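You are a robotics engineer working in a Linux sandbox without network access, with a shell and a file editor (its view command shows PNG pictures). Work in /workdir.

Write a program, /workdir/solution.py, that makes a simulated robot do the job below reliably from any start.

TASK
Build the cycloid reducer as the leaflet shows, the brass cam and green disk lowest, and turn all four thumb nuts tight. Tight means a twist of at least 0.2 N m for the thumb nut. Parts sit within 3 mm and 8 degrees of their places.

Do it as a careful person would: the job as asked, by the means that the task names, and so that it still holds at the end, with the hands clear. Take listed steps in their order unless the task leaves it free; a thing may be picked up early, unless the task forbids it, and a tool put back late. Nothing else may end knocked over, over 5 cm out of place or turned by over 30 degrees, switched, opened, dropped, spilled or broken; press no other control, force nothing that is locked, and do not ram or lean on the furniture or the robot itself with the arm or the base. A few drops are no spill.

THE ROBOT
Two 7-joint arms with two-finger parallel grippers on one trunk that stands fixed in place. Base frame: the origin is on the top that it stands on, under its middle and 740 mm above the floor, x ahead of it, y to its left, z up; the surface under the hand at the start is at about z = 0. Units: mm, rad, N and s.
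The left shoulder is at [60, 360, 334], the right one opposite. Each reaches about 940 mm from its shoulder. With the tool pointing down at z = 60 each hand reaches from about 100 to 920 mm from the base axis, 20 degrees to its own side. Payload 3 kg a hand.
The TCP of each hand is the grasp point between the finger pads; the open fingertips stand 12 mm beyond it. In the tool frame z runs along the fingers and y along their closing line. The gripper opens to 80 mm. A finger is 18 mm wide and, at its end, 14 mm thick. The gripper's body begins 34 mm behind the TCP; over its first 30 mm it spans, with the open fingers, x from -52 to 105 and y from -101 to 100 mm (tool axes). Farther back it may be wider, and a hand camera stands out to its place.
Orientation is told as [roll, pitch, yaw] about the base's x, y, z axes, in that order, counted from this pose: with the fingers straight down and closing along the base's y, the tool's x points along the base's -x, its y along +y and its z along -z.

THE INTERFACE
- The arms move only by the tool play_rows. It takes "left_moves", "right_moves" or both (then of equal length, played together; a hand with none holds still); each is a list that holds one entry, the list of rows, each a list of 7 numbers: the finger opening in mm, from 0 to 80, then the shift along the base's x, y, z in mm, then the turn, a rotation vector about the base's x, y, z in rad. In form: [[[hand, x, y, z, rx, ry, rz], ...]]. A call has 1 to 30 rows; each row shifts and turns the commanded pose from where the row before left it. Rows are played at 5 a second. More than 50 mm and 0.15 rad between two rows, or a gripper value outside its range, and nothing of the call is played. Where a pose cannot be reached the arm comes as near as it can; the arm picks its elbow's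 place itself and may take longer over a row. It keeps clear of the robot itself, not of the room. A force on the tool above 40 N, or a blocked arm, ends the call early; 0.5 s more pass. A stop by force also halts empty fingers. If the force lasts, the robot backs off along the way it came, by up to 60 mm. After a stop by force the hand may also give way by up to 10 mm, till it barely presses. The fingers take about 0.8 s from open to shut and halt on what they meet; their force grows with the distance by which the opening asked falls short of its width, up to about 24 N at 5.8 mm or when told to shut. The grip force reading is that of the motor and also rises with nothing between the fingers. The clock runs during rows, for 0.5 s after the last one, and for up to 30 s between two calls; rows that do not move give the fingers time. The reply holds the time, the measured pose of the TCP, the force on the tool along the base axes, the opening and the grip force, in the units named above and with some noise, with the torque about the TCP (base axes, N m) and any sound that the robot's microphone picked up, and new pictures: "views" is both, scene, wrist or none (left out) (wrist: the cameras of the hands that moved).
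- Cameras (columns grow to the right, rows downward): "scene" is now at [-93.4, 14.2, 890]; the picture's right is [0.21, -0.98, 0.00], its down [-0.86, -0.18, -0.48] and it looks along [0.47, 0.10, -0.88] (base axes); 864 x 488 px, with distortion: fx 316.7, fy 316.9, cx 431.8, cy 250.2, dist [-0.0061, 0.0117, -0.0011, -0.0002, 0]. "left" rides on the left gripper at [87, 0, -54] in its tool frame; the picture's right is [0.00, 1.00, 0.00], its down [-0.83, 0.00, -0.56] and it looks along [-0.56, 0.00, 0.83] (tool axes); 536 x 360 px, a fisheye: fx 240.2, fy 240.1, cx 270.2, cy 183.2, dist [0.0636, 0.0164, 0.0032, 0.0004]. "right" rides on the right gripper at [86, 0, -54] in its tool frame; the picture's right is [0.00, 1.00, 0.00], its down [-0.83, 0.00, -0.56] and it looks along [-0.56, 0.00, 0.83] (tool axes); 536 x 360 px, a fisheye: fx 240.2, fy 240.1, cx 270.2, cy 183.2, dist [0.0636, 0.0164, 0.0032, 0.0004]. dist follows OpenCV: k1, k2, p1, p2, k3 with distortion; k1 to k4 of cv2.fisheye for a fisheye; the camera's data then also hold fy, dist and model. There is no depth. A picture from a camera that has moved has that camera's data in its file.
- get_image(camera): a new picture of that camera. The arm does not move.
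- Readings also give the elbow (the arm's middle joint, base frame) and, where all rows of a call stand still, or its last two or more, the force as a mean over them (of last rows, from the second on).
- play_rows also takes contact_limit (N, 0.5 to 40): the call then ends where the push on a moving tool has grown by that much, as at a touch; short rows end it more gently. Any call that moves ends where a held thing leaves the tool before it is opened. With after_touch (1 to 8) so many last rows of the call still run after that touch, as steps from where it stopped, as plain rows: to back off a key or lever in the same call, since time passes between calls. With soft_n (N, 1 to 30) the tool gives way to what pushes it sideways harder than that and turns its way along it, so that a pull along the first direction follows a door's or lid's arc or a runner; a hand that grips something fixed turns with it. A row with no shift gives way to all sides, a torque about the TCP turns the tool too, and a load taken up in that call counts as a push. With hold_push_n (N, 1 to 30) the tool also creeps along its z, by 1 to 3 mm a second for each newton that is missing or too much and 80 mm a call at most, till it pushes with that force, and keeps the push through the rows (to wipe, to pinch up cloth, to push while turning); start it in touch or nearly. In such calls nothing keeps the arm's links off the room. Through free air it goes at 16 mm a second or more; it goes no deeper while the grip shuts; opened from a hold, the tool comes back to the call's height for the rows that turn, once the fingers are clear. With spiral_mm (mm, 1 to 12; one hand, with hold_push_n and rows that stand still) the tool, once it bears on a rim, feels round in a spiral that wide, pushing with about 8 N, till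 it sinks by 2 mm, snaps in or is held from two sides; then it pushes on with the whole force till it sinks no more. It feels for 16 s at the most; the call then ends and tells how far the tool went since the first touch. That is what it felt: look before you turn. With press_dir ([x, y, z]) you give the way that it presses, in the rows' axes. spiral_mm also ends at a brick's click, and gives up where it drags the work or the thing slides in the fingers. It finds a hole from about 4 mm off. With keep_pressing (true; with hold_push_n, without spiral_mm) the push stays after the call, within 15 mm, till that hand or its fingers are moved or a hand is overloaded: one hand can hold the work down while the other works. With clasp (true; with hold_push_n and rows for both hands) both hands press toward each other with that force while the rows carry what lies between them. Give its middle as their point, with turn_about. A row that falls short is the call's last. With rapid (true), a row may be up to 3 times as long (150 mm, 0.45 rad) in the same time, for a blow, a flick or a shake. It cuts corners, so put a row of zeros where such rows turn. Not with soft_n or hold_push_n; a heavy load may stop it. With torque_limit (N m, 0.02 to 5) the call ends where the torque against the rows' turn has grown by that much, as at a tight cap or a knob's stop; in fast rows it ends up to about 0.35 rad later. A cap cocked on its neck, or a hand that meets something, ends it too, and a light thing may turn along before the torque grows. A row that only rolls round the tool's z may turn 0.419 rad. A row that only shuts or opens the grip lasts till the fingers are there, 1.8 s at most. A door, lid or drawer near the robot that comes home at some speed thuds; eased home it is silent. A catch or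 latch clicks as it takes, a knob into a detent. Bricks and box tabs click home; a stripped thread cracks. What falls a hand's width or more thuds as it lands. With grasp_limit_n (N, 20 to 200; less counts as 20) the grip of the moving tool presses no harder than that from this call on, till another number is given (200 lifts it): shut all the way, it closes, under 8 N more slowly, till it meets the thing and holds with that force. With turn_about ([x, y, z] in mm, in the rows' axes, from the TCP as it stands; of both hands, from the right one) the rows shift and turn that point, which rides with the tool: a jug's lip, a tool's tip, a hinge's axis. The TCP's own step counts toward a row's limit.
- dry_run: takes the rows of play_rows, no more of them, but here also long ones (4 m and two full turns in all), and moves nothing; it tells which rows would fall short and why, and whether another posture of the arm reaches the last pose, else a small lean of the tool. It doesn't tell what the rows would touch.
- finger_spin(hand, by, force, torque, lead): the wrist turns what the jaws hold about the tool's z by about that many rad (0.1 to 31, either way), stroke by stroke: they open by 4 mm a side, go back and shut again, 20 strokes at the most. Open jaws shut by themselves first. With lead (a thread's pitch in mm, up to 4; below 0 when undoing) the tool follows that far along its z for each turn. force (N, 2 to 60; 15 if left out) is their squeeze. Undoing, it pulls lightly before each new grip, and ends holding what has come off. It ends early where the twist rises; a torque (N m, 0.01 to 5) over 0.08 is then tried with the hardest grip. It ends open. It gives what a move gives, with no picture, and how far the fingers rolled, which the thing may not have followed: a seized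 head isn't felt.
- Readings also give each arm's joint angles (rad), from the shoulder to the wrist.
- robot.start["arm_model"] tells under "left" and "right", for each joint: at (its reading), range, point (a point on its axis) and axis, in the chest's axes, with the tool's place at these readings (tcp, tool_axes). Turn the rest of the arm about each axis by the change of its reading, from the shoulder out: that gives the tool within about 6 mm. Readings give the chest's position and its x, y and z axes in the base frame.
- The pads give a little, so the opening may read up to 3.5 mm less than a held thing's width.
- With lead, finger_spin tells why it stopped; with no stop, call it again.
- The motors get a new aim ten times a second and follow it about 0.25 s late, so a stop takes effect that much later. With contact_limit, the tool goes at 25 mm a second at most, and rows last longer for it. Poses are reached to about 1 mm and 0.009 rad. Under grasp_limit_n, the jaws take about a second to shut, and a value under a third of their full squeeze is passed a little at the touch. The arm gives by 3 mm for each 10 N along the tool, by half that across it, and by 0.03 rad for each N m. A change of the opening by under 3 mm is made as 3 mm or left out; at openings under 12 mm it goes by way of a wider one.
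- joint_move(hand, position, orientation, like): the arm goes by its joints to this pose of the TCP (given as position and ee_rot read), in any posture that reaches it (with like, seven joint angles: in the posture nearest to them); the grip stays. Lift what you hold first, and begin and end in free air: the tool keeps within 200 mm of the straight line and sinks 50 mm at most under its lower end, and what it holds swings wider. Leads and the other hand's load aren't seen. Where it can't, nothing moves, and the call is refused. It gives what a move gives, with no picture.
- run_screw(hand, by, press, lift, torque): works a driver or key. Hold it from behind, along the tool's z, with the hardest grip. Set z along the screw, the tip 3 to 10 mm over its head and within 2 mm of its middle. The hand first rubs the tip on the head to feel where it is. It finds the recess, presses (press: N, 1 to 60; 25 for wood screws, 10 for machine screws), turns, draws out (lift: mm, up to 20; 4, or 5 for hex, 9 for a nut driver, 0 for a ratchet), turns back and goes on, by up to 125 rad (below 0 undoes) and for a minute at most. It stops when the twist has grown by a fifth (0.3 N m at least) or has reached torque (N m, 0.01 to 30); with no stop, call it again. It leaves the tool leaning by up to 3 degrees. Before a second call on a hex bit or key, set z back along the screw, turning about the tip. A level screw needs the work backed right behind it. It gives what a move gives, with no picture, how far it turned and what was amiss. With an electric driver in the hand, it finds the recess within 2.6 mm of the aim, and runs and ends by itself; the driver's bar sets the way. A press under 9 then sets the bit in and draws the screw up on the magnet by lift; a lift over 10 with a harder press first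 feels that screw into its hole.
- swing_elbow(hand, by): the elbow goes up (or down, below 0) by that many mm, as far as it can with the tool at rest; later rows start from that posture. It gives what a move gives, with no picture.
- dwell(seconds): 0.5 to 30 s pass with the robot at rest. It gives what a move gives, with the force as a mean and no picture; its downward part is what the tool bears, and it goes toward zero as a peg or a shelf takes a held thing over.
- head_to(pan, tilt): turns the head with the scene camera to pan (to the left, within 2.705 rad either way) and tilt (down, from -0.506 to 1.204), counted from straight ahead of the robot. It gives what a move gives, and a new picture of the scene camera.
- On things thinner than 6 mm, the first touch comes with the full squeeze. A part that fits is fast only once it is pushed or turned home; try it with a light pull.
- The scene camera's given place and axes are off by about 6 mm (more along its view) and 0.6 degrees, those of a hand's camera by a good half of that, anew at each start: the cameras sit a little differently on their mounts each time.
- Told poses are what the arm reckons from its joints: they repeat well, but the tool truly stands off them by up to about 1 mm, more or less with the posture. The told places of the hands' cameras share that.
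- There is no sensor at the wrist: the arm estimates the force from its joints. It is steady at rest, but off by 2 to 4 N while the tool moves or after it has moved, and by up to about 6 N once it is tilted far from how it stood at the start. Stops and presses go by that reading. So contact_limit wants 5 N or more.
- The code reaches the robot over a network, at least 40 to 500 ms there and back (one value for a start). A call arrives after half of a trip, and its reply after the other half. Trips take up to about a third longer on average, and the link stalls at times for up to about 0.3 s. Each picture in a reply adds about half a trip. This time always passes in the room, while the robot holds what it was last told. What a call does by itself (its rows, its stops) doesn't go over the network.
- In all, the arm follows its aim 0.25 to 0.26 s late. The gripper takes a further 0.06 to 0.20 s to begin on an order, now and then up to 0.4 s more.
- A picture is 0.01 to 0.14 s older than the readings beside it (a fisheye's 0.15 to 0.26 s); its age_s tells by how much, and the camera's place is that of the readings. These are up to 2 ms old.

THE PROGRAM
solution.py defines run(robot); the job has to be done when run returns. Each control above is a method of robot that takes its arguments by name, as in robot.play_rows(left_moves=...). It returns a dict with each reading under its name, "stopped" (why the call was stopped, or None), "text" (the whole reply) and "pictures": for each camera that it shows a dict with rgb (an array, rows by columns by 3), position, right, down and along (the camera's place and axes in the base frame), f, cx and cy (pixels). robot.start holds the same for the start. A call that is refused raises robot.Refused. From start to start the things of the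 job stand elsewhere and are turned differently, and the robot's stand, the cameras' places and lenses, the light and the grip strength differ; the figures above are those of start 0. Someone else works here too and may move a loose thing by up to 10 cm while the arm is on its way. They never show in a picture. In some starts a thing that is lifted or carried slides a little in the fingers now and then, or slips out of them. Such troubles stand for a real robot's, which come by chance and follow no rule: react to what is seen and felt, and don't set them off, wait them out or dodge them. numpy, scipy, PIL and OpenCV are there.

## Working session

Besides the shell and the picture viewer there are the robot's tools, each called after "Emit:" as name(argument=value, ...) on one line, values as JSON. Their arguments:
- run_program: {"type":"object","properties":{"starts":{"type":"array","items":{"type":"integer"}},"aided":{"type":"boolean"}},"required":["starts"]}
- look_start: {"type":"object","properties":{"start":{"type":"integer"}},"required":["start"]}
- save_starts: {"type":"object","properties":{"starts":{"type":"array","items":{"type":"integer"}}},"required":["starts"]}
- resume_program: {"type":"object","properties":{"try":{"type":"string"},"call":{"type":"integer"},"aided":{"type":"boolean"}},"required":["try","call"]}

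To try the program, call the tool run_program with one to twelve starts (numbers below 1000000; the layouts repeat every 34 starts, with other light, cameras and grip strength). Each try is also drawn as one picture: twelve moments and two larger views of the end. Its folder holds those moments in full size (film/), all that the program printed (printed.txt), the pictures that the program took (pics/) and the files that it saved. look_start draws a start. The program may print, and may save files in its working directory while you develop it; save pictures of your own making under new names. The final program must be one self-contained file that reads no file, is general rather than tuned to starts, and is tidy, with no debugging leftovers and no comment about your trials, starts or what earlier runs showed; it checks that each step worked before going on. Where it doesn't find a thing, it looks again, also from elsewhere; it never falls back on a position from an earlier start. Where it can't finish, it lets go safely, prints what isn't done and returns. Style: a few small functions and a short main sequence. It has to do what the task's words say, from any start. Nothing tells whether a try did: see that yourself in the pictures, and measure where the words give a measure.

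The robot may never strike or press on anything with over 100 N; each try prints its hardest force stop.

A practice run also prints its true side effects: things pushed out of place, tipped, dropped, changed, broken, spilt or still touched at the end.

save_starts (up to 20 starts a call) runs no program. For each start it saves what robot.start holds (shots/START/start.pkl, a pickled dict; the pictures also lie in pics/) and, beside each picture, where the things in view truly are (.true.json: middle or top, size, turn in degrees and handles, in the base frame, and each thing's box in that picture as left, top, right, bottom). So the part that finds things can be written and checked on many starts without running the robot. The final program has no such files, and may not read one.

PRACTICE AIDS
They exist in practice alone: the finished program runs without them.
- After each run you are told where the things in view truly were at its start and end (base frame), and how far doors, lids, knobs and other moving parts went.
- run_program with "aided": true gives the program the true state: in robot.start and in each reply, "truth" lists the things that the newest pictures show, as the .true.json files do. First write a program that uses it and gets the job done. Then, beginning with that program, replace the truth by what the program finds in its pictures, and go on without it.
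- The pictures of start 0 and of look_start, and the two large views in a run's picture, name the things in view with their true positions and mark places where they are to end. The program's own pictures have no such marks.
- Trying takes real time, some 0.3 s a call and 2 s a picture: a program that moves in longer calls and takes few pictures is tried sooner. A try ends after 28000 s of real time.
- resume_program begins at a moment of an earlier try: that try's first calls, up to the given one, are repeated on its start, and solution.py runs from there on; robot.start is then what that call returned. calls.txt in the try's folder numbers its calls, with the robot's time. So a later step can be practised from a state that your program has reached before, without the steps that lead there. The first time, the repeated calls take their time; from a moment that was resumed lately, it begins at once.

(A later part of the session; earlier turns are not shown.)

```bash
cd /workdir; cat dev/p5_bench.py
```

```text
# ---------------------------------------------------------------- the bench and what lies on it

FURNITURE = Counter(["leaflet", "rack"])
FLANGE_ON_ITS_SIDE = 2.15  # its tilt when it lies on the rims of its plate and its hub
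TILTS = {"flange": (0.2, 1.2, FLANGE_ON_ITS_SIDE, pi), "roller": (0.2, 1.2, 1.5)}  # likely ones after a fall
PARTS = Counter(sorted(ORDER, key=lambda part: -SHAPES[part].radius))


class Bench:
    """The two hands and all that is known about the things round them."""

    def __init__(self, robot):
        self.hands = [Hand(robot, side) for side in ("left", "right")]
        self.mishaps = Failed, robot.Refused
        self.fixed = [Thing("mast", pose())] + [Thing("arm", pose(*hand.shoulder)) for hand in self.hands]
        self.loose, self.built, self.base, self.walls = [], [], None, (np.inf, -np.inf)
        self.tried, self.refused = [], []  # ways that went wrong, and ways that the arms can't follow
        self.unfound = Counter()

    def things(self, but=None):
        return [thing for thing in self.fixed + self.loose + self.built if thing is not but]

    def room(self, but=None):
        return Room(self.things(but) + [Thing("leeway", pose(*hand.shoulder)) for hand in self.hands], self.walls)

    def admits(self, thing):
        return not any(other.clashes(thing) for other in self.things())

    def bears(self, thing):
        """Tells whether the table and the known things would hold the thing up as it lies."""
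        points, known = thing.points, cKDTree(Room(self.things(), self.walls).points)
        feet = points[(points[:, 2] < min(points[:, 2].min(), 3) + 4) | (known.query(points)[0] < 7)] - thing.middle
        return all((feet @ (cos(angle), sin(angle), 0) > -5).any() for angle in np.arange(0, 2 * pi, 0.4))

    def missing(self):
        loads = [hand.load for hand in self.hands if hand.load]
        return FURNITURE + PARTS - Counter(thing.part for thing in self.things() + loads)

    def park(self, hand):
        """Takes the hand home; tells whether it was away."""
        if norm(step_between(hand.goal, hand.home)) < 5:
            return False
        with suppress(Failed):
            self.follow(hand, self.way_to(hand, hand.home) or [])
        self.straighten(hand)
        if norm(step_between(hand.goal, hand.home)) > 5 or hand.askew > 100:
            hand.unwind()
        return True

    def straighten(self, hand):
        if self.room().is_free(hand, hand.goal):
            hand.straighten()

    def way_to(self, hand, goal):
        self.straighten(hand)
        return self.room().route(hand, goal)

    def follow(self, hand, route):
        """Moves along the route; next to the wall in short stages, so that the elbow can't wander into it."""
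        stage = 6 if hand.shoulder[1] - self.walls[1] < 300 else 99
        for first in range(0, len(route), stage):
            if first:
                self.straighten(hand)
            hand.move(*route[first:first + stage], pace=49)

    def route(self, hand, goal, *then):
        """A route to the goal, if the arm can follow it and go on through `then`. Parks the other arm first."""
        self.park(self.hands[hand is self.hands[0]])
        route = self.way_to(hand, goal)
        return route if route and hand.reaches([*route, *then]) else None

    def travel(self, hand, goal):
        route = self.route(hand, goal)
        if not route:
            raise Failed(f"the {hand.side} hand has no way to its place")
        self.follow(hand, route)
        error = step_between(goal, hand.tool)[:3]  # up to 0.6 mm of it is friction, the rest is in the commanded pose
        hand.goal = pose(*error * max(0.25, 1 - 0.6 / (norm(error) + 0.01))) @ goal

    def look_at(self, hands, target, distance, twist):
        """A view of the target point, if one of the hands can get there."""
        room, options = self.room(), []
        for hand, lean in product(hands, (0, 0.2, -0.2, 0.4, 0.6)):
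            tool = viewpoint(hand, target, distance, twist, lean)
            cost = room.strain(hand, tool, hand_boxes(80, 0)) + 3 * abs(lean) + hand.goal[2, 3] / 100
            options.append((cost, hand, tool))
        for cost, hand, tool in sorted(options, key=lambda option: option[0]):
            if cost < np.inf:
                with suppress(Failed):
                    self.travel(hand, tool)
                    hand.aim = 80
                    return [hand.look()]
        return []

    def confirm(self, thing, views, least=0.4):
        """Tells whether the views show the thing about where it is believed to be, and corrects its pose."""
        shape, others = thing.shape, self.things(thing)
        guesses = nearby(thing.pose, 4, 1, 4 / shape.radius * bool(shape.period and thing.flat), 1.5 / shape.radius)
        spread = (5, 5, 0.05, 0.001, 0.001, 0.1 if shape.period else 0.001) if thing.flat else FREE
        T, match = fit(shape, best_pose(shape, guesses, views, others), views, spread, others, (3, 2, 1.5, 1.5))
        if match > least:
            thing.pose = T
        return match > least

    def notice(self, views):
        """Corrects the poses of the loose things that the views show well, and finds those that were moved."""
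        for thing in list(self.loose):
            clear = [view for view in views if norm(view.pose[:3, 3] - thing.pose[:3, 3]) < 280
                     and view.share(thing, self.things(thing)) > 0.8]
            if clear and not self.confirm(thing, clear, 0.3):
                self.loose.remove(thing)
        self.discover(views, FURNITURE, self.fixed, 3)
        self.discover(views, PARTS, self.loose, 1.5)

    def discover(self, views, parts, known, cell):
        """Adds those of the parts to `known` that are missing and show in the views."""
        chart = Chart(views, self.things(), cell)
        for floor, part in product((0, 8, PLATE_TOP), parts):
            kinds = [kind for kind in PAINTS if kind.endswith(part) and self.missing()[part]]
            sightings = [(score, Thing(kind, raised(T, floor + 8.5))) for kind in kinds
                         for score, T in chart.likely(SHAPES[kind], PAINTS[kind], floor) if score > 0.5]
            for score, thing in sorted(sightings, key=lambda sighting: -sighting[0]):
                larger = [other for other in self.things() if other.shape.radius > min(thing.shape.radius, 60)]
                thing.pose[2, 3] = max(other.floor(thing.pose) for other in larger)
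                if (self.missing()[part] and abs(thing.pose[2, 3] - floor) < 9 and apart(thing.pose, self.base) < 750
                        and self.admits(thing)):
                    clear = [view for view in views if thing.shape.radius > 30 or not self.misleads(view, thing)]
                    if (clear and self.confirm(thing, best_views(clear, thing, self.things()), max(0.3, 1.02 - score))
                            and self.admits(thing)):
                        known.append(thing)

    def misleads(self, view, thing):
        """Tells whether the thing would be largely hidden in the view, or show just where a known part does."""
        top = thing.pose[:3, 3] + (0, 0, thing.shape.face.top)
        return view.share(thing, self.things()) < 0.55 or any(
            view.off_sight(top, other) < min(other.shape.radius + 2, 30) for other in self.loose + self.built)

    def search(self, part):
        """Looks for things that have gone missing, first below the hand that worked last, then all over the table."""
        if not any(thing.part == part for thing in self.loose):
            del self.unfound[part]
        last = min((hand.goal[:3, 3] for hand in self.hands), key=lambda place: place[2]) * (1, 1, 0)
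        spots = grid((30, 200, 360, 500), self.base[1, 3] + np.linspace(-540, 540, 7), [0])
        traces, hunted = [], []
        for spot in [last, *sorted(spots, key=lambda spot: norm(spot - last))]:
            views = []
            for twist in (0.8, -0.8):
                for view in self.look_at(self.hands, spot, 280, twist) if self.missing() - self.unfound else []:
                    self.notice([view])
                    views.append(view)
            if views and self.missing()[part]:
                traces += self.traces(part, views)
                self.hunt(part, self.strays(part, views) + traces * (spot is last), hunted, 3)
        self.hunt(part, traces, hunted, 6)
        self.unfound = self.missing()

    def strays(self, part, views):
        """Scores and points at which something unknown of about the part's size stands out from the table."""
        shape, found = SHAPES[part], []
        for view in views:
            chart, z = Chart([view], [], 2), shape.height / 2 + 4
            patches, count = label(maximum_filter(~painted(chart.plane(z)[0], TABLE), 3))
            for i, j in (np.nonzero(patches == k + 1) for k in range(count)):
                spot, size = np.array([chart.xs[i].mean(), chart.ys[j].mean(), z]), np.sqrt(len(i)) / shape.radius
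                if (0.5 < size < 2.5 and view.shows(spot[None], self.things())[0]
                        and not any(other.floor(pose(*spot)) for other in self.fixed)
                        and all(view.off_sight(spot, other) > other.shape.radius for other in self.loose)):
                    found.append((2, spot))
        return found

    def traces(self, part, views):
        """Scores and points at which something unknown of the part's colour and roughly its outline shows."""
        chart, known = Chart(views, self.things(), 2), cKDTree(Room(self.things(), self.walls).points)
        sightings = [(score, T[:3, 3] + (0, 0, floor + SHAPES[kind].height / 2))
                     for kind, floor in product(PAINTS, (5, 85, 105)) if kind.endswith(part)
                     for score, T in chart.likely(SHAPES[kind], PAINTS[kind], floor, 0.4)]
        return [(score, spot) for score, spot in sightings
                if norm(spot[:2] - self.base[:2, 3]) < (750 if spot[2] < 80 else 100)
                and spot[0] < self.walls[0] - 30 and known.query(spot)[0] > 3]

    def hunt(self, part, traces, hunted, count):
        """Looks closely at so many of the likeliest new traces, as the part may lie tilted or overturned."""
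        limit = len(hunted) + count
        for _, spot in sorted(traces, key=lambda trace: -trace[0]):
            if self.missing()[part] and len(hunted) < limit and all(norm(spot - other) > 30 for other in hunted):
                hunted.append(spot)
                views = [view for twist in (-1.3, 0, 1.3) for view in self.look_at(self.hands, spot, 200, twist)]
                if len(views) > 1:
                    self.recognise(part, spot, views)

    def recognise(self, part, spot, views):
        """Adds the part to the loose things if the views show it near the spot, however it may lie."""
        best, least = [], 0.47 if part == "flange" else 0.54  # the flange is dark and shows few of its edges
        for tilt in TILTS.get(part, (0.1, 0.5, 1.0, 1.5)):
            T, match = tilted_pose(part, spot, tilt, views, self.things())
            thing = Thing(part, T)
            merit = match + 0.12 * self.bears(thing)
            if (merit > least and thing.points[:, 2].min() > -4 and self.admits(thing)
                    and max(view.share(thing, self.things()) for view in views) > 0.5):
                best, least = [thing], merit
        self.loose += best


# The left hand's places for a first look round (x, y, yaw, pitch); the right hand's mirror them.
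OUTLOOKS = [(440, 400, 1.0, 0.1), (400, 400, 1.57, 0.15), (315, 360, 0, 0.59), (215, 40, -1.25, 0.59),
            (440, 110, 0, 0.4), (440, 360, 0, 0.35)]


def look_round(bench, height):
    views = []
    for hand, (x, y, yaw, pitch) in product(bench.hands, OUTLOOKS):
        side = np.sign(hand.shoulder[1])
        with suppress(Failed):
            bench.travel(hand, above(hand, pose(x, side * y, 0, side * yaw, pitch) @ DOWN, height))
            views.append(hand.look())
    return views


def measure_base(bench, guess):
    """Goes round the base with each hand, which also calibrates its camera; gives the views."""
    bench.fixed.append(Thing("base", guess))
    try:
        top = guess[:3, 3] + (0, 0, 85)
        rounds = [[view for twist in (-1.8, -0.6, 0.6, 1.8) for view in bench.look_at([hand], top, 165, twist)]
                  for hand in bench.hands[::-1]]
        A, B = (calibrate(hand, views, guess) for hand, views in zip(bench.hands[::-1], rounds))
    finally:
        bench.fixed.pop()
    bench.base = best_of(SHAFT, BASE.equivalents(A @ motion(step_of(inv(A) @ B) / 2)), sum(rounds, []))
    bench.fixed.append(Thing("base", bench.base))
    return sum(rounds, [])


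def survey(bench):
    """Finds the walls, the base and all that lies on the table."""
    views = []
    for height in (205, 250, 300):
        views += look_round(bench, height)
        chart = Chart(views, bench.things(), 3)
        far_edge, right_edge = chart.table_edges()
        bench.walls = far_edge + 30, right_edge - 100
        for _, guess in chart.likely(BASE, GREY)[:1]:
            with suppress(Failed):
                bench.notice(views + measure_base(bench, guess))
                return
    raise Stuck("the base was not found")


# ---------------------------------------------------------------- choosing how to take and place a part

Way = namedtuple("Way", "cost hand path pose")  # path: the poses of the tool; pose: that of the part at its end
Plan = namedtuple("Plan", "cost picks ends")
NEIGHBOURHOOD = 130  # things this near to a part may be in the hand's way


def by_cost(ways):
    return sorted(ways, key=lambda way: way.cost)


def count_alike(way, others):
    return sum(other.hand is way.hand and norm(step_between(way.path[-1], other.path[-1]) * (1, 1, 1, 60, 60, 60)) < 12
               for other in others)


def untried(bench, ways):
    """The possible ways by their cost, which grows if they were tried before."""
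    ways = [(way, count_alike(way, bench.tried)) for way in ways if way.cost < np.inf]
    return by_cost(way._replace(cost=way.cost + 10 * goes) for way, goes in ways if goes < 2)


def ways_to(bench, room, hand, held, poses, boxes, rise, back=0):
    """The hand's ways of coming from above and behind to one of the poses of a part, `held` in the tool frame."""
    costs = [(room.strain(hand, T @ inv(held), boxes, rise), T @ inv(held), T) for T in poses]
    return untried(bench, [Way(cost, hand, [above(hand, tool, rise, back), raised(tool, rise), tool], T)
                           for cost, tool, T in costs if cost < np.inf])


def free_seats(bench, part):
    """All the poses in which one more part of this kind would be on its seat."""
    taken = [thing.pose for thing in bench.built if thing.part == part]
    places = [bench.base @ place for place in SEATS[part].places]
    return [T for place in places if all(apart(place, other) > 10 for other in taken)
            for T in SHAPES[part].equivalents(place)]
< truncated lines 286-396 >
...is kind in a way that suits its seat, else in any way, else a part that is in the way."""
    wanted = sorted((thing for thing in bench.loose if thing.part == part),
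                    key=lambda thing: (thing.flat, thing.kind == part, apart(thing.pose, bench.base)))
    if not wanted:
        raise Stuck(f"the {part} was not found")
    gaps = {thing: apart(thing.pose, wanted[0].pose) - thing.shape.radius
            for thing in bench.loose if thing.part != part}
    around_it = sorted((thing for thing in gaps if gaps[thing] < NEIGHBOURHOOD), key=gaps.get)
    for thing, grip, purpose in ([(thing, GRIPS[thing.kind][0], partial(seatings, bench, part)) for thing in wanted]
                                 + [(thing, grip, None) for thing in wanted + around_it for grip in GRIPS[thing.kind]]):
        if hand := take(bench, thing, grip, purpose):
            return hand
    if any([bench.park(hand) for hand in bench.hands]):
        raise Failed(f"the {part} cannot be reached from here")
    for thing, cover in product(wanted, [thing for thing in bench.loose if thing.part == "cover" != part]):
        if hand := rake(bench, thing, cover):
            return hand
    raise Stuck(f"the {part} cannot be reached")


def rake(bench, thing, cover):
    """Rakes a thing out of a corner with the cover if there is a plan for it; gives the hand that holds the cover."""
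    for twist in (0.8, -0.8):
        for view in bench.look_at(bench.hands, thing.middle, 200, twist):
            bench.notice([view])
    for hand in bench.hands:
        bench.park(hand)
    if thing not in bench.loose:
        raise Failed(f"the {thing.kind} is not where it was")
    purpose = partial(rakings, bench, rake_paths(bench, thing, cover))
    hand = take(bench, cover, GRIPS["cover"][0], purpose)
    if way := hand and choose(bench, purpose(bench.room(), hand, hand.load.pose)):
        bench.tried.append(way)
        bench.travel(hand, way.path[0])
        if all(hand.feel_to(tool, 8, 20) or hand.feel_to(tool, 8, 20) for tool in way.path[1:4]):
            thing.pose = pose(*step_between(*way.path[2:4])[:3]) @ thing.pose
        hand.move(raised(hand.goal, 30), pose(*step_between(*way.path[3::2])[:3]) @ hand.goal, pace=10)
    return hand


def close_in(bench, hand, thing, grip, held):
    """Brings the open jaws round the thing, looking at it twice on the way; tells whether nothing was in their way."""
    hand.aim = grip.opening
    bench.travel(hand, above(hand, thing.pose @ inv(held), 10, FAR))
    far = hand.look()
    bench.notice([far])
    if thing not in bench.loose or bench.room(thing).clearance(hand, thing.pose @ inv(held), hand_boxes(hand.aim)) < -1:
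        raise Failed(f"the {thing.kind} is not quite where it was")
    if not hand.feel_to(above(hand, thing.pose @ inv(held), 10, NEAR), 12, 12):
        return False
    views = [view for view in (hand.look(), far) if view.share(thing, bench.things(thing)) > 0.3]
    if views and not (bench.confirm(thing, views[:1]) and bench.confirm(thing, views)):
        bench.loose.remove(thing)
        bench.recognise(thing.part, thing.middle, views)
        raise Failed(f"the {thing.kind} is not as it was")
    tool = thing.pose @ inv(held)
    hand.move(above(hand, tool, 10, NEAR - 10), pace=12)
    return hand.feel_to(raised(tool, 10), 12, 10) and hand.feel_to(tool, 12, 10)


def grasp(bench, hand, thing, grip, held):
    """Grips the thing and lifts it off."""
    if close_in(bench, hand, thing, grip, held):
        hand.grip(0)
    if not abs(hand.width - grip.width + 0.7) < 2.5:
        if hand.width < 5:
            bench.loose.remove(thing)
        hand.grip(grip.opening)
        hand.move(above(hand, hand.goal, 5, NEAR), pace=12)
        raise Failed(f"the {thing.kind} was missed")
    bench.loose.remove(thing)
    hand.load = Thing(thing.part, pose(y=-grip.drag) @ inv(hand.tool) @ thing.pose @ thing.shape.turn)
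    hand.load_views = []
    hand.move(raised(hand.goal, 10), above(hand, hand.goal, 10, NEAR), pace=12)
    inspect(hand)


def inspect(hand):
    """Looks how the load sits in the fingers; gives the view and how far that is from what was believed."""
    load, view = hand.load, hand.look()
    shape, views = load.shape, [view.in_hand()]
    spread = 1, 1, 0.5, 0.02, 0.02, 1.5 / shape.radius if shape.period else 0.001
    T, match = fit(shape, load.pose, views, spread)
    if match < 0.75:
        shifts = np.linspace(-10, 10, 21)
        slides = [pose(x, 0, z, pitch=pitch) @ T for x, z, pitch in grid(shifts, shifts, np.linspace(-0.35, 0.35, 15))]
        slid, slid_match = fit(shape, best_pose(shape, slides, views, blur=1.5), views, spread)
        if slid_match > max(match + 0.1, 0.6):
            T, match, hand.load_views = slid, slid_match, []
    if load.part in KEYED:
        hand.load_views += views
        turned = best_of(shape, [T @ pose(yaw=yaw) for yaw in shape.turns(1.2 / shape.radius)], hand.load_views)
        T = fit(shape, turned if abs(yaw_of(inv(T) @ turned)) > 4 / shape.radius else T, views, spread)[0]
    change, load.pose = step_of(inv(load.pose) @ T), T
    return view, norm(change * (1, 1, 1, 30, 30, 30)) if match > 0.35 else np.inf


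def true_seat(bench, hand, view, place):
    """The seat as this view shows it: the arm's errors differ with its posture, and the flange has some play."""
    others = bench.built + [Thing(hand.load.kind, view.tool @ hand.load.pose)]
    base, match = fit(BASE, bench.base, [view], (2, 2, 2, 0.002, 0.002, 0.01), others)
    place = base @ inv(bench.base) @ place
    if hand.load.part == "bearing":
        flange = others.pop(-2)
        guess = base @ inv(bench.base) @ flange.pose
        found, match = fit(flange.shape, guess, [view], (2, 2, 0.3, 0.002, 0.002, 0.001), others)
        place[:2, 3] = found[:2, 3] if match > 0.4 else place[:2, 3]
    return place


def insert(bench, hand):
    """Brings the load to a free seat and lets it go there; tells whether it went in."""
    seat = SEATS[hand.load.part]
    for _ in range(4):
        way = choose(bench, seatings(bench, hand.load.part, bench.room(), hand, hand.load.pose))
        if way is None:
            return False
        bench.tried.append(way)
        place = raised(way.pose, -seat.drop)
        bench.travel(hand, raised(place, seat.free + 12) @ inv(hand.load.pose))
        view, change = inspect(hand)
        if change > 4:
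            continue
        aim = true_seat(bench, hand, view, place)
        over, down = (raised(aim, height) @ inv(hand.load.pose) for height in (seat.free, seat.drop))
        hand.move(over, pace=6)
        if not hand.feel_to(down, 4, 8):
            hand.press_in(2)
        if hand.tool[2, 3] < down[2, 3] + 2.5:
            return check_seat(bench, hand, let_go(hand, seat.opening, hand.load.kind, place), aim)
        hand.move(raised(hand.goal, over[2, 3] - hand.goal[2, 3]), pace=10)
    return False


def let_go(hand, opening, kind, T):
    hand.load = None
    hand.grip(opening)
    hand.move(raised(hand.goal, 20), above(hand, hand.goal, 20, NEAR), pace=15)
    return Thing(kind, T)


def check_seat(bench, hand, thing, aim):
    """Looks, if need be from several sides, whether the thing sits right down on its seat; else it counts as loose."""
    views, others = [hand.look()], bench.things()
    for twists in ((), (1.2,), (-1.2,)):
        views += [view for twist in twists for view in bench.look_at([hand], aim[:3, 3], 160, twist)]
        T = best_of(thing.shape, [raised(aim, z) for z in range(0, SEATS[thing.part].free, 3)], views, others)
        T, match = fit(thing.shape, T, views, (1, 1, 2, 0.02, 0.02, 0.03), others)
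        if match > 0.4 and apart(aim, T) < 3 and abs(T[2, 3] - aim[2, 3]) < 3:
            bench.built.append(thing)
            return True
    if match > 0.7:
        bench.loose.append(Thing(thing.kind, T))
    else:
        bench.recognise(thing.kind, Thing(thing.kind, T).middle, views)
    raise Failed(f"the {thing.kind} is not on its seat")


def nudge(bench, disk, place):
    """Presses a disk that has caught on its cam level with the fingertips and rubs it in; tells whether it sank."""
    slope, opening, room = np.arctan2(*disk.pose[1::-1, 2]), GRIPS[disk.kind][0].opening, bench.room(disk)
    poses = [pose(*place[:3, 3], slope + turn) for turn in (pi / 2, -pi / 2)]
    ways = [way for hand in bench.hands
            for way in ways_to(bench, room, hand, pose(z=12 + LAYER) @ DOWN, poses, hand_boxes(opening), 30)]
    if (way := choose(bench, by_cost(ways))) is None:
        return False
    bench.tried.append(way)
    hand = way.hand
    hand.aim = opening
    bench.travel(hand, way.path[0])
    if not hand.feel_to(way.path[-1], 4, 8):
        hand.press_in(4)
    bench.loose.remove(disk)
    return check_seat(bench, hand, let_go(hand, opening, disk.kind, place), place)


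def settle(bench, part):
    """Makes use of a part that has come down on a free seat, or nearly so; tells whether it now sits there."""
    for thing, place in product([thing for thing in bench.loose if thing.kind == part], free_seats(bench, part)):
        off = step_of(inv(place) @ thing.pose)
        if norm(off * (1, 1, 1, 30, 30, 15)) < 3:
            bench.loose.remove(thing)
            bench.built.append(Thing(part, place))
            return True
        if "disk" in part and norm(off[:2]) < 6 and off[2] < LAYER + 3 and abs(off[5]) < 0.2:
            return nudge(bench, thing, place)
    return False


def next_plans(bench, kind, spot, lie, strictly):
    """Plans for taking a part again that lies so on the spot; if strictly, only those that seat or right it."""
    if strictly and kind == "flange" and lie[2, 2] < 0:
        return plans_for(bench, Thing(kind, spot @ lie), GRIPS[kind][-2])
    thing = Thing(kind, spot)
    return plans_for(bench, thing, GRIPS[kind][0], partial(seatings, bench, thing.part) if strictly else None)


def put_aside(bench, hand, shunned=()):
    """Sets the load down on a free spot, if possible so that it can be taken from there straight to its seat."""
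    held, room, opening = resting(hand.load), bench.room(), min(hand.width + 11, 80)
    lie = inv(held) @ hand.load.pose
    kind = "lying roller" if hand.load.kind == "roller" and abs(lie[2, 2]) < 0.5 else hand.load.kind
    turned = [[pose(*spot, 0, yaw) for yaw in np.arange(0, 2 * pi, 0.3)]
              for spot in free_spots(bench, SHAPES[kind].radius, shunned)]
    ways = [way for poses in turned for way in ways_to(bench, room, hand, held, poses, hand_boxes(opening), 20)[:10:2]]
    for strictly, way in product((True, False), ways):
        if next_plans(bench, kind, way.pose, lie, strictly) and choose(bench, [way]):
            bench.tried.append(way)
            bench.travel(hand, way.path[1])
            hand.feel_to(raised(way.path[2], -1.5), 3, 7)
            if hand.tool[2, 3] > way.path[2][2, 3] + 8:
                raise Failed("the spot is not free")
            thing = let_go(hand, opening, kind, way.pose)
            if lie[2, 2] > 0.99:  # else it is looked for once it has settled
                bench.loose.append(thing)
            return
    raise Stuck(f"there is no room to set the {kind} down")


def install(bench, part):
    """Gets one more part of this kind onto its seat, or else one step nearer to it; tells which."""
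    hand = next((hand for hand in bench.hands if hand.load), None)
    if hand is None:
        bench.search(part)
        if settle(bench, part):
            return True
        hand = fetch(bench, part)
    if hand.load.part == part and insert(bench, hand):
        return True
    put_aside(bench, hand, [thing for thing in bench.loose if thing.part == part != hand.load.part])
    return False


def tighten(bench, nut):
    """Runs a nut some way down its stud; tells whether it is then felt to be tight and seen to be down."""
    opening, room = GRIPS["nut"][0].opening, bench.room(nut)
    held, twists = hold("nut", pose(), 0, 8), np.linspace(-0.3, -2.6, 9)
    strokes = {hand: [from_polar(hand, *polar(hand, nut.pose @ inv(held))[:3], twist) for twist in twists]
               for hand in bench.hands}
    hand = min(strokes, key=lambda hand: sum(min(room.strain(hand, T, hand_boxes(opening)), 99) for T in strokes[hand]))
    hand.aim = opening
    bench.travel(hand, above(hand, strokes[hand][0], 35))
    bench.straighten(hand)
    locate_nut(bench, hand, nut)
    tool = pose(*nut.pose[:3, 3] - (strokes[hand][0] @ held)[:3, 3]) @ strokes[hand][0]
    hand.move(raised(tool, 22), pace=12)
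    hand.feel_to(tool, 6, 10)
    angle = 2 * pi * (nut.pose[2, 3] - NUT_DOWN + 1.5) / NUT_PITCH
    tight = hand.spin(np.clip(angle, 6, 18), 1.25 * TIGHT) or hand.spin(0.5, 1.1 * TIGHT)
    if tight:
        hand.spin(0.5, 1.6 * TIGHT)
    hand.grip(opening)
    hand.move(raised(hand.goal, 20), above(hand, hand.goal, 45), pace=15)
    locate_nut(bench, hand, nut)
    return tight and nut.pose[2, 3] < NUT_DOWN + 2


def locate_nut(bench, hand, nut):
    """Looks how far down its stud a nut is."""
    views, others = [hand.look()], bench.things(nut)
    poses = [raised(nut.pose, z - nut.pose[2, 3]) @ pose(yaw=yaw)
             for z in np.arange(NUT_DOWN - 1, NUT_START + 3, 0.75) for yaw in nut.shape.turns(0.1)]
    guess = best_pose(nut.shape, poses, views, others)
    nut.pose = fit(nut.shape, guess, views, (0.5, 0.5, 1, 0.001, 0.001, 0.1), others)[0]


def persist(bench, step, what, goes):
    """Has so many goes at a step, each from what is then seen and felt; tells whether it was done."""
    bench.tried.clear()
    for _ in range(goes):
        bench.refused.clear()
        try:
            if step(bench, what):
                return True
        except bench.mishaps as mishap:
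            print(f"Trying again: {mishap}.")
    return False


def withdraw(bench):
    """Sets down what is still held and takes both hands out of the way."""
    for hand in sorted(bench.hands, key=lambda hand: not hand.load):
        with suppress(Stuck, *bench.mishaps):
            if hand.load:
                put_aside(bench, hand)
        with suppress(*bench.mishaps):
            if hand.load:
                hand.feel_to(raised(hand.goal, -hand.goal[2, 3]), 6, 8)
                let_go(hand, hand.width + 11, hand.load.kind, hand.tool @ hand.load.pose)
        with suppress(*bench.mishaps):
            bench.park(hand)


def run(robot):
    bench = Bench(robot)
    try:
        survey(bench)
        for part in ORDER:
            if not persist(bench, install, part, 30):
                raise Stuck(f"the {part} did not go in")
        slack = [nut for nut in bench.built[-4:] if not persist(bench, tighten, nut, 8)]
        print(f"Not done: {len(slack)} of the nuts did not come tight." if slack else "The reducer is built and tight.")
    except (Stuck, robot.Refused) as trouble:
        print(f"Not done: {trouble}. Still to fit: {', '.join(ORDER[len(bench.built):])}. No nut is tight yet.")
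    finally:
        withdraw(bench)
```

```bash
cd /workdir; sed -n 284,400p dev/p5_bench.py; grep -n "feel_to\|press_in" -A14 dev/p3_hand.py | sed -n 1,60p
```

```text
    return [T for place in places if all(apart(place, other) > 10 for other in taken)
            for T in SHAPES[part].equivalents(place)]


def seatings(bench, part, room, hand, held):
    """The ways of bringing a held part to one of its free seats."""
    seat, pitches, (pitch, roll) = SEATS[part], GRIPS[part][0].pitches, np.arcsin(inv(held)[2, :2])
    if not min(pitches) - 0.12 < pitch < max(pitches) + 0.12 or abs(roll) > 0.12 or held[2, 2] > 0:
        return []
    poses = [raised(T, seat.drop) for T in free_seats(bench, part)]
    return ways_to(bench, room, hand, held, poses, hand_boxes(seat.opening), seat.free + 12 - seat.drop)


def plans_for(bench, thing, grip, purpose=None):
    """Plans for taking a thing with a grip; if there is a purpose(room, hand, held), it has to give ways to go on."""
    room, boxes, plans = bench.room(thing), hand_boxes(grip.opening, grip.width), []
    for hand, site, pitch in product(bench.hands, grip.sites, grip.pitches):
        held = pose(y=grip.drag) @ hold(thing.kind, site, pitch, grip.depth)
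        picks = ways_to(bench, room, hand, held, thing.shape.equivalents(thing.pose), boxes, 10, FAR)
        ends = purpose(room, hand, held @ thing.shape.turn) if picks and purpose else []
        if ends or picks and not purpose:
            cost = 6 * abs(pitch) + hand.goal[2, 3] / 400 + sum(way.cost for way in picks[:1] + ends[:1])
            plans.append(Plan(cost, picks, ends))
    return by_cost(plans)


def choose(bench, ways):
    """The first of the ways that the robot finds itself able to follow."""
    for way in ways:
        if not count_alike(way, bench.refused):
            if bench.route(way.hand, *way.path):
                return way
            bench.refused.append(way)
    return None


def rake_paths(bench, thing, cover):
    """Paths of the cover on which one of its long arms would rake the thing to a roomier place, each with a cost."""
    others = [other for other in bench.things(thing) if other is not cover]
    tree, found = cKDTree(np.vstack([other.points for other in others])), []

    def roominess(shift):
        spot = thing.middle + shift
        return min(190, *(norm(spot[:2] - hand.shoulder) for hand in bench.hands)) + min(30, tree.query(spot)[0])

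    for yaw, length in product(np.arange(0, 2 * pi, 0.15), (50, 80, 110)):
        frame = pose(*thing.middle[:2], thing.points[:, 2].min() + 3, yaw)
        shift, behind = length * frame[:3, 1], apply(inv(frame), thing.points)[:, 1].min() - 13
        stages = [Thing(thing.kind, pose(*share * shift) @ thing.pose) for share in np.linspace(0.2, 1, 5)]
        if roominess(shift) > roominess(0) + 8 and not any(A.clashes(B) for A, B in product(others, stages)):
            for side, tilt in product((0, pi), (0.05, 0.2, 0.35)):
                start = frame @ pose(y=behind, yaw=side) @ pose(14, pitch=tilt) @ pose(-88.8, yaw=pi / 4)
                away, end = pose(*unit(start[:3, 3] - thing.middle) * (40, 40, 0) + (0, 0, 70)), pose(*shift) @ start
                path = [away @ start, raised(start, 30), start, end, raised(end, 30), away @ end]
                if all(tree.query(apply(A, cover.shape.surface) + share * (B - A)[:3, 3])[0].min() > 4.5
                       for A, B in zip(path, path[1:]) for share in np.linspace(0, 1, 6)):
                    found.append((3 * tilt - roominess(shift) / 5, path))
    return sorted(found, key=lambda option: option[0])[:60]


def rakings(bench, paths, room, hand, held):
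    """The ways of taking the held cover along one of the paths."""
    ways = []
    for (cost, path), turn in product(paths, SHAPES["cover"].equivalents(np.eye(4))):
        tools = [T @ turn @ inv(held) for T in path]
        strain = sum(room.strain(hand, tool, hand_boxes(17)) + crowding(hand, tool, 260) for tool in tools[2:4])
        ways.append(Way(cost + strain, hand, tools, path[2]))
    return untried(bench, ways)


def resting(load):
    """The pose, in the tool frame, of the spot on which the load is set down: upright if possible, else lying."""
    leans = [T for T in (pose(pitch=pitch) @ DOWN for pitch in np.arange(-0.6, 1.1, 0.01))
             if (extent(hand_boxes(0), T)[0][:, 2] - apply(T, load.points)[:, 2].min() > [1] * 6 + [6] * 5).all()]
    lean = max(leans or [DOWN], key=lambda T: (T @ load.pose)[2, 2])
    if (lean @ load.pose)[2, 2] < cos(0.55 * np.arctan(2 * load.shape.radius / load.shape.height)):
        lying = cos(FLANGE_ON_ITS_SIDE) if load.part == "flange" else 0
        lean = min(leans or [DOWN], key=lambda T: abs((T @ load.pose)[2, 2] - lying) + 0.1 * abs(T[0, 2]))
    T = lean @ load.pose
    yaw = yaw_of(T) if abs(T[2, 2]) > 0.5 else np.arctan2(T[1, 2], T[0, 2])
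    return inv(lean) @ pose(*apply(lean, load.middle)[:2], apply(lean, load.points)[:, 2].min(), yaw)


def free_spots(bench, radius, shunned):
    """Roomy places on the table, well apart; first those that both arms reach with ease, last those near `shunned`."""
    spots = grid(np.arange(200, 521, 20), bench.base[1, 3] + np.arange(-400, 401, 20))
    space = cKDTree(bench.room().points[:, :2]).query(spots)[0] - radius
    reach = np.array([norm(spots - hand.shoulder, axis=1) for hand in bench.hands])
    cost = np.maximum(0, np.maximum(350 - reach, reach - 600)).sum(0) / 10 - np.minimum(space, 50)
    cost += sum(100 * (norm(spots - thing.middle[:2], axis=1) < radius + NEIGHBOURHOOD) for thing in shunned)
    chosen = []
    for k in np.argsort(cost):
        if space[k] > 10 and all(norm(spots[k] - spot) > 70 for spot in chosen):
            chosen.append(spots[k])
    return chosen[:12]


# ---------------------------------------------------------------- the steps

def take(bench, thing, grip, purpose=None):
    """Takes the thing with the grip if there is a plan for it; gives the hand that did."""
    for plan in plans_for(bench, thing, grip, purpose):
        pick = choose(bench, plan.picks)
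        if pick and (not purpose or choose(bench, plan.ends)):
            bench.tried.append(pick)
            thing.pose = pick.pose
            grasp(bench, pick.hand, thing, grip, inv(pick.path[-1]) @ pick.pose)
            return pick.hand
    return None


def fetch(bench, part):
    """Takes a part of this kind in a way that suits its seat, else in any way, else a part that is in the way."""
    wanted = sorted((thing for thing in bench.loose if thing.part == part),
                    key=lambda thing: (thing.flat, thing.kind == part, apart(thing.pose, bench.base)))
    if not wanted:
        raise Stuck(f"the {part} was not found")
72:    def feel_to(self, goal, pace, force):
73-        """Moves straight to the goal, or until it touches something; tells whether it got there."""
74-        line = unit(step_between(self.goal, goal)[:3])
75-        stopped = self.play(rows_along([self.goal, goal], self.aim, pace) + self.rest(1), contact_limit=force)
76-        error = step_between(goal, self.tool)[:3]
77-        if "row's line" in (stopped or ""):
78-            self.goal = pose(*line * (line @ error)) @ goal
79-        else:
80-            self.goal = self.tool if stopped or norm(error) > 5 else goal
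81-        return norm(error) < 2.5
82-
83:    def press_in(self, reach):
84-        """Pushes down and feels round for the hole, so many mm wide."""
85-        self.play(self.rest(2), hold_push_n=10, spiral_mm=reach, press_dir=[0, 0, -1])
86-        self.goal = self.tool
87-
88-    def grip(self, width):
89-        self.aim = min(width, 80)
90-        self.play(self.rest(4))
91-
92-    def spin(self, angle, torque):
93-        """Screws on what is between the fingers; tells whether the twist rose to the torque."""
94-        self.reading = self.robot.finger_spin(hand=self.side, by=float(angle), force=15, torque=torque, lead=NUT_PITCH)
95-        self.goal = self.tool
96-        return "torque" in (self.reading["stopped"] or "")
97-
```

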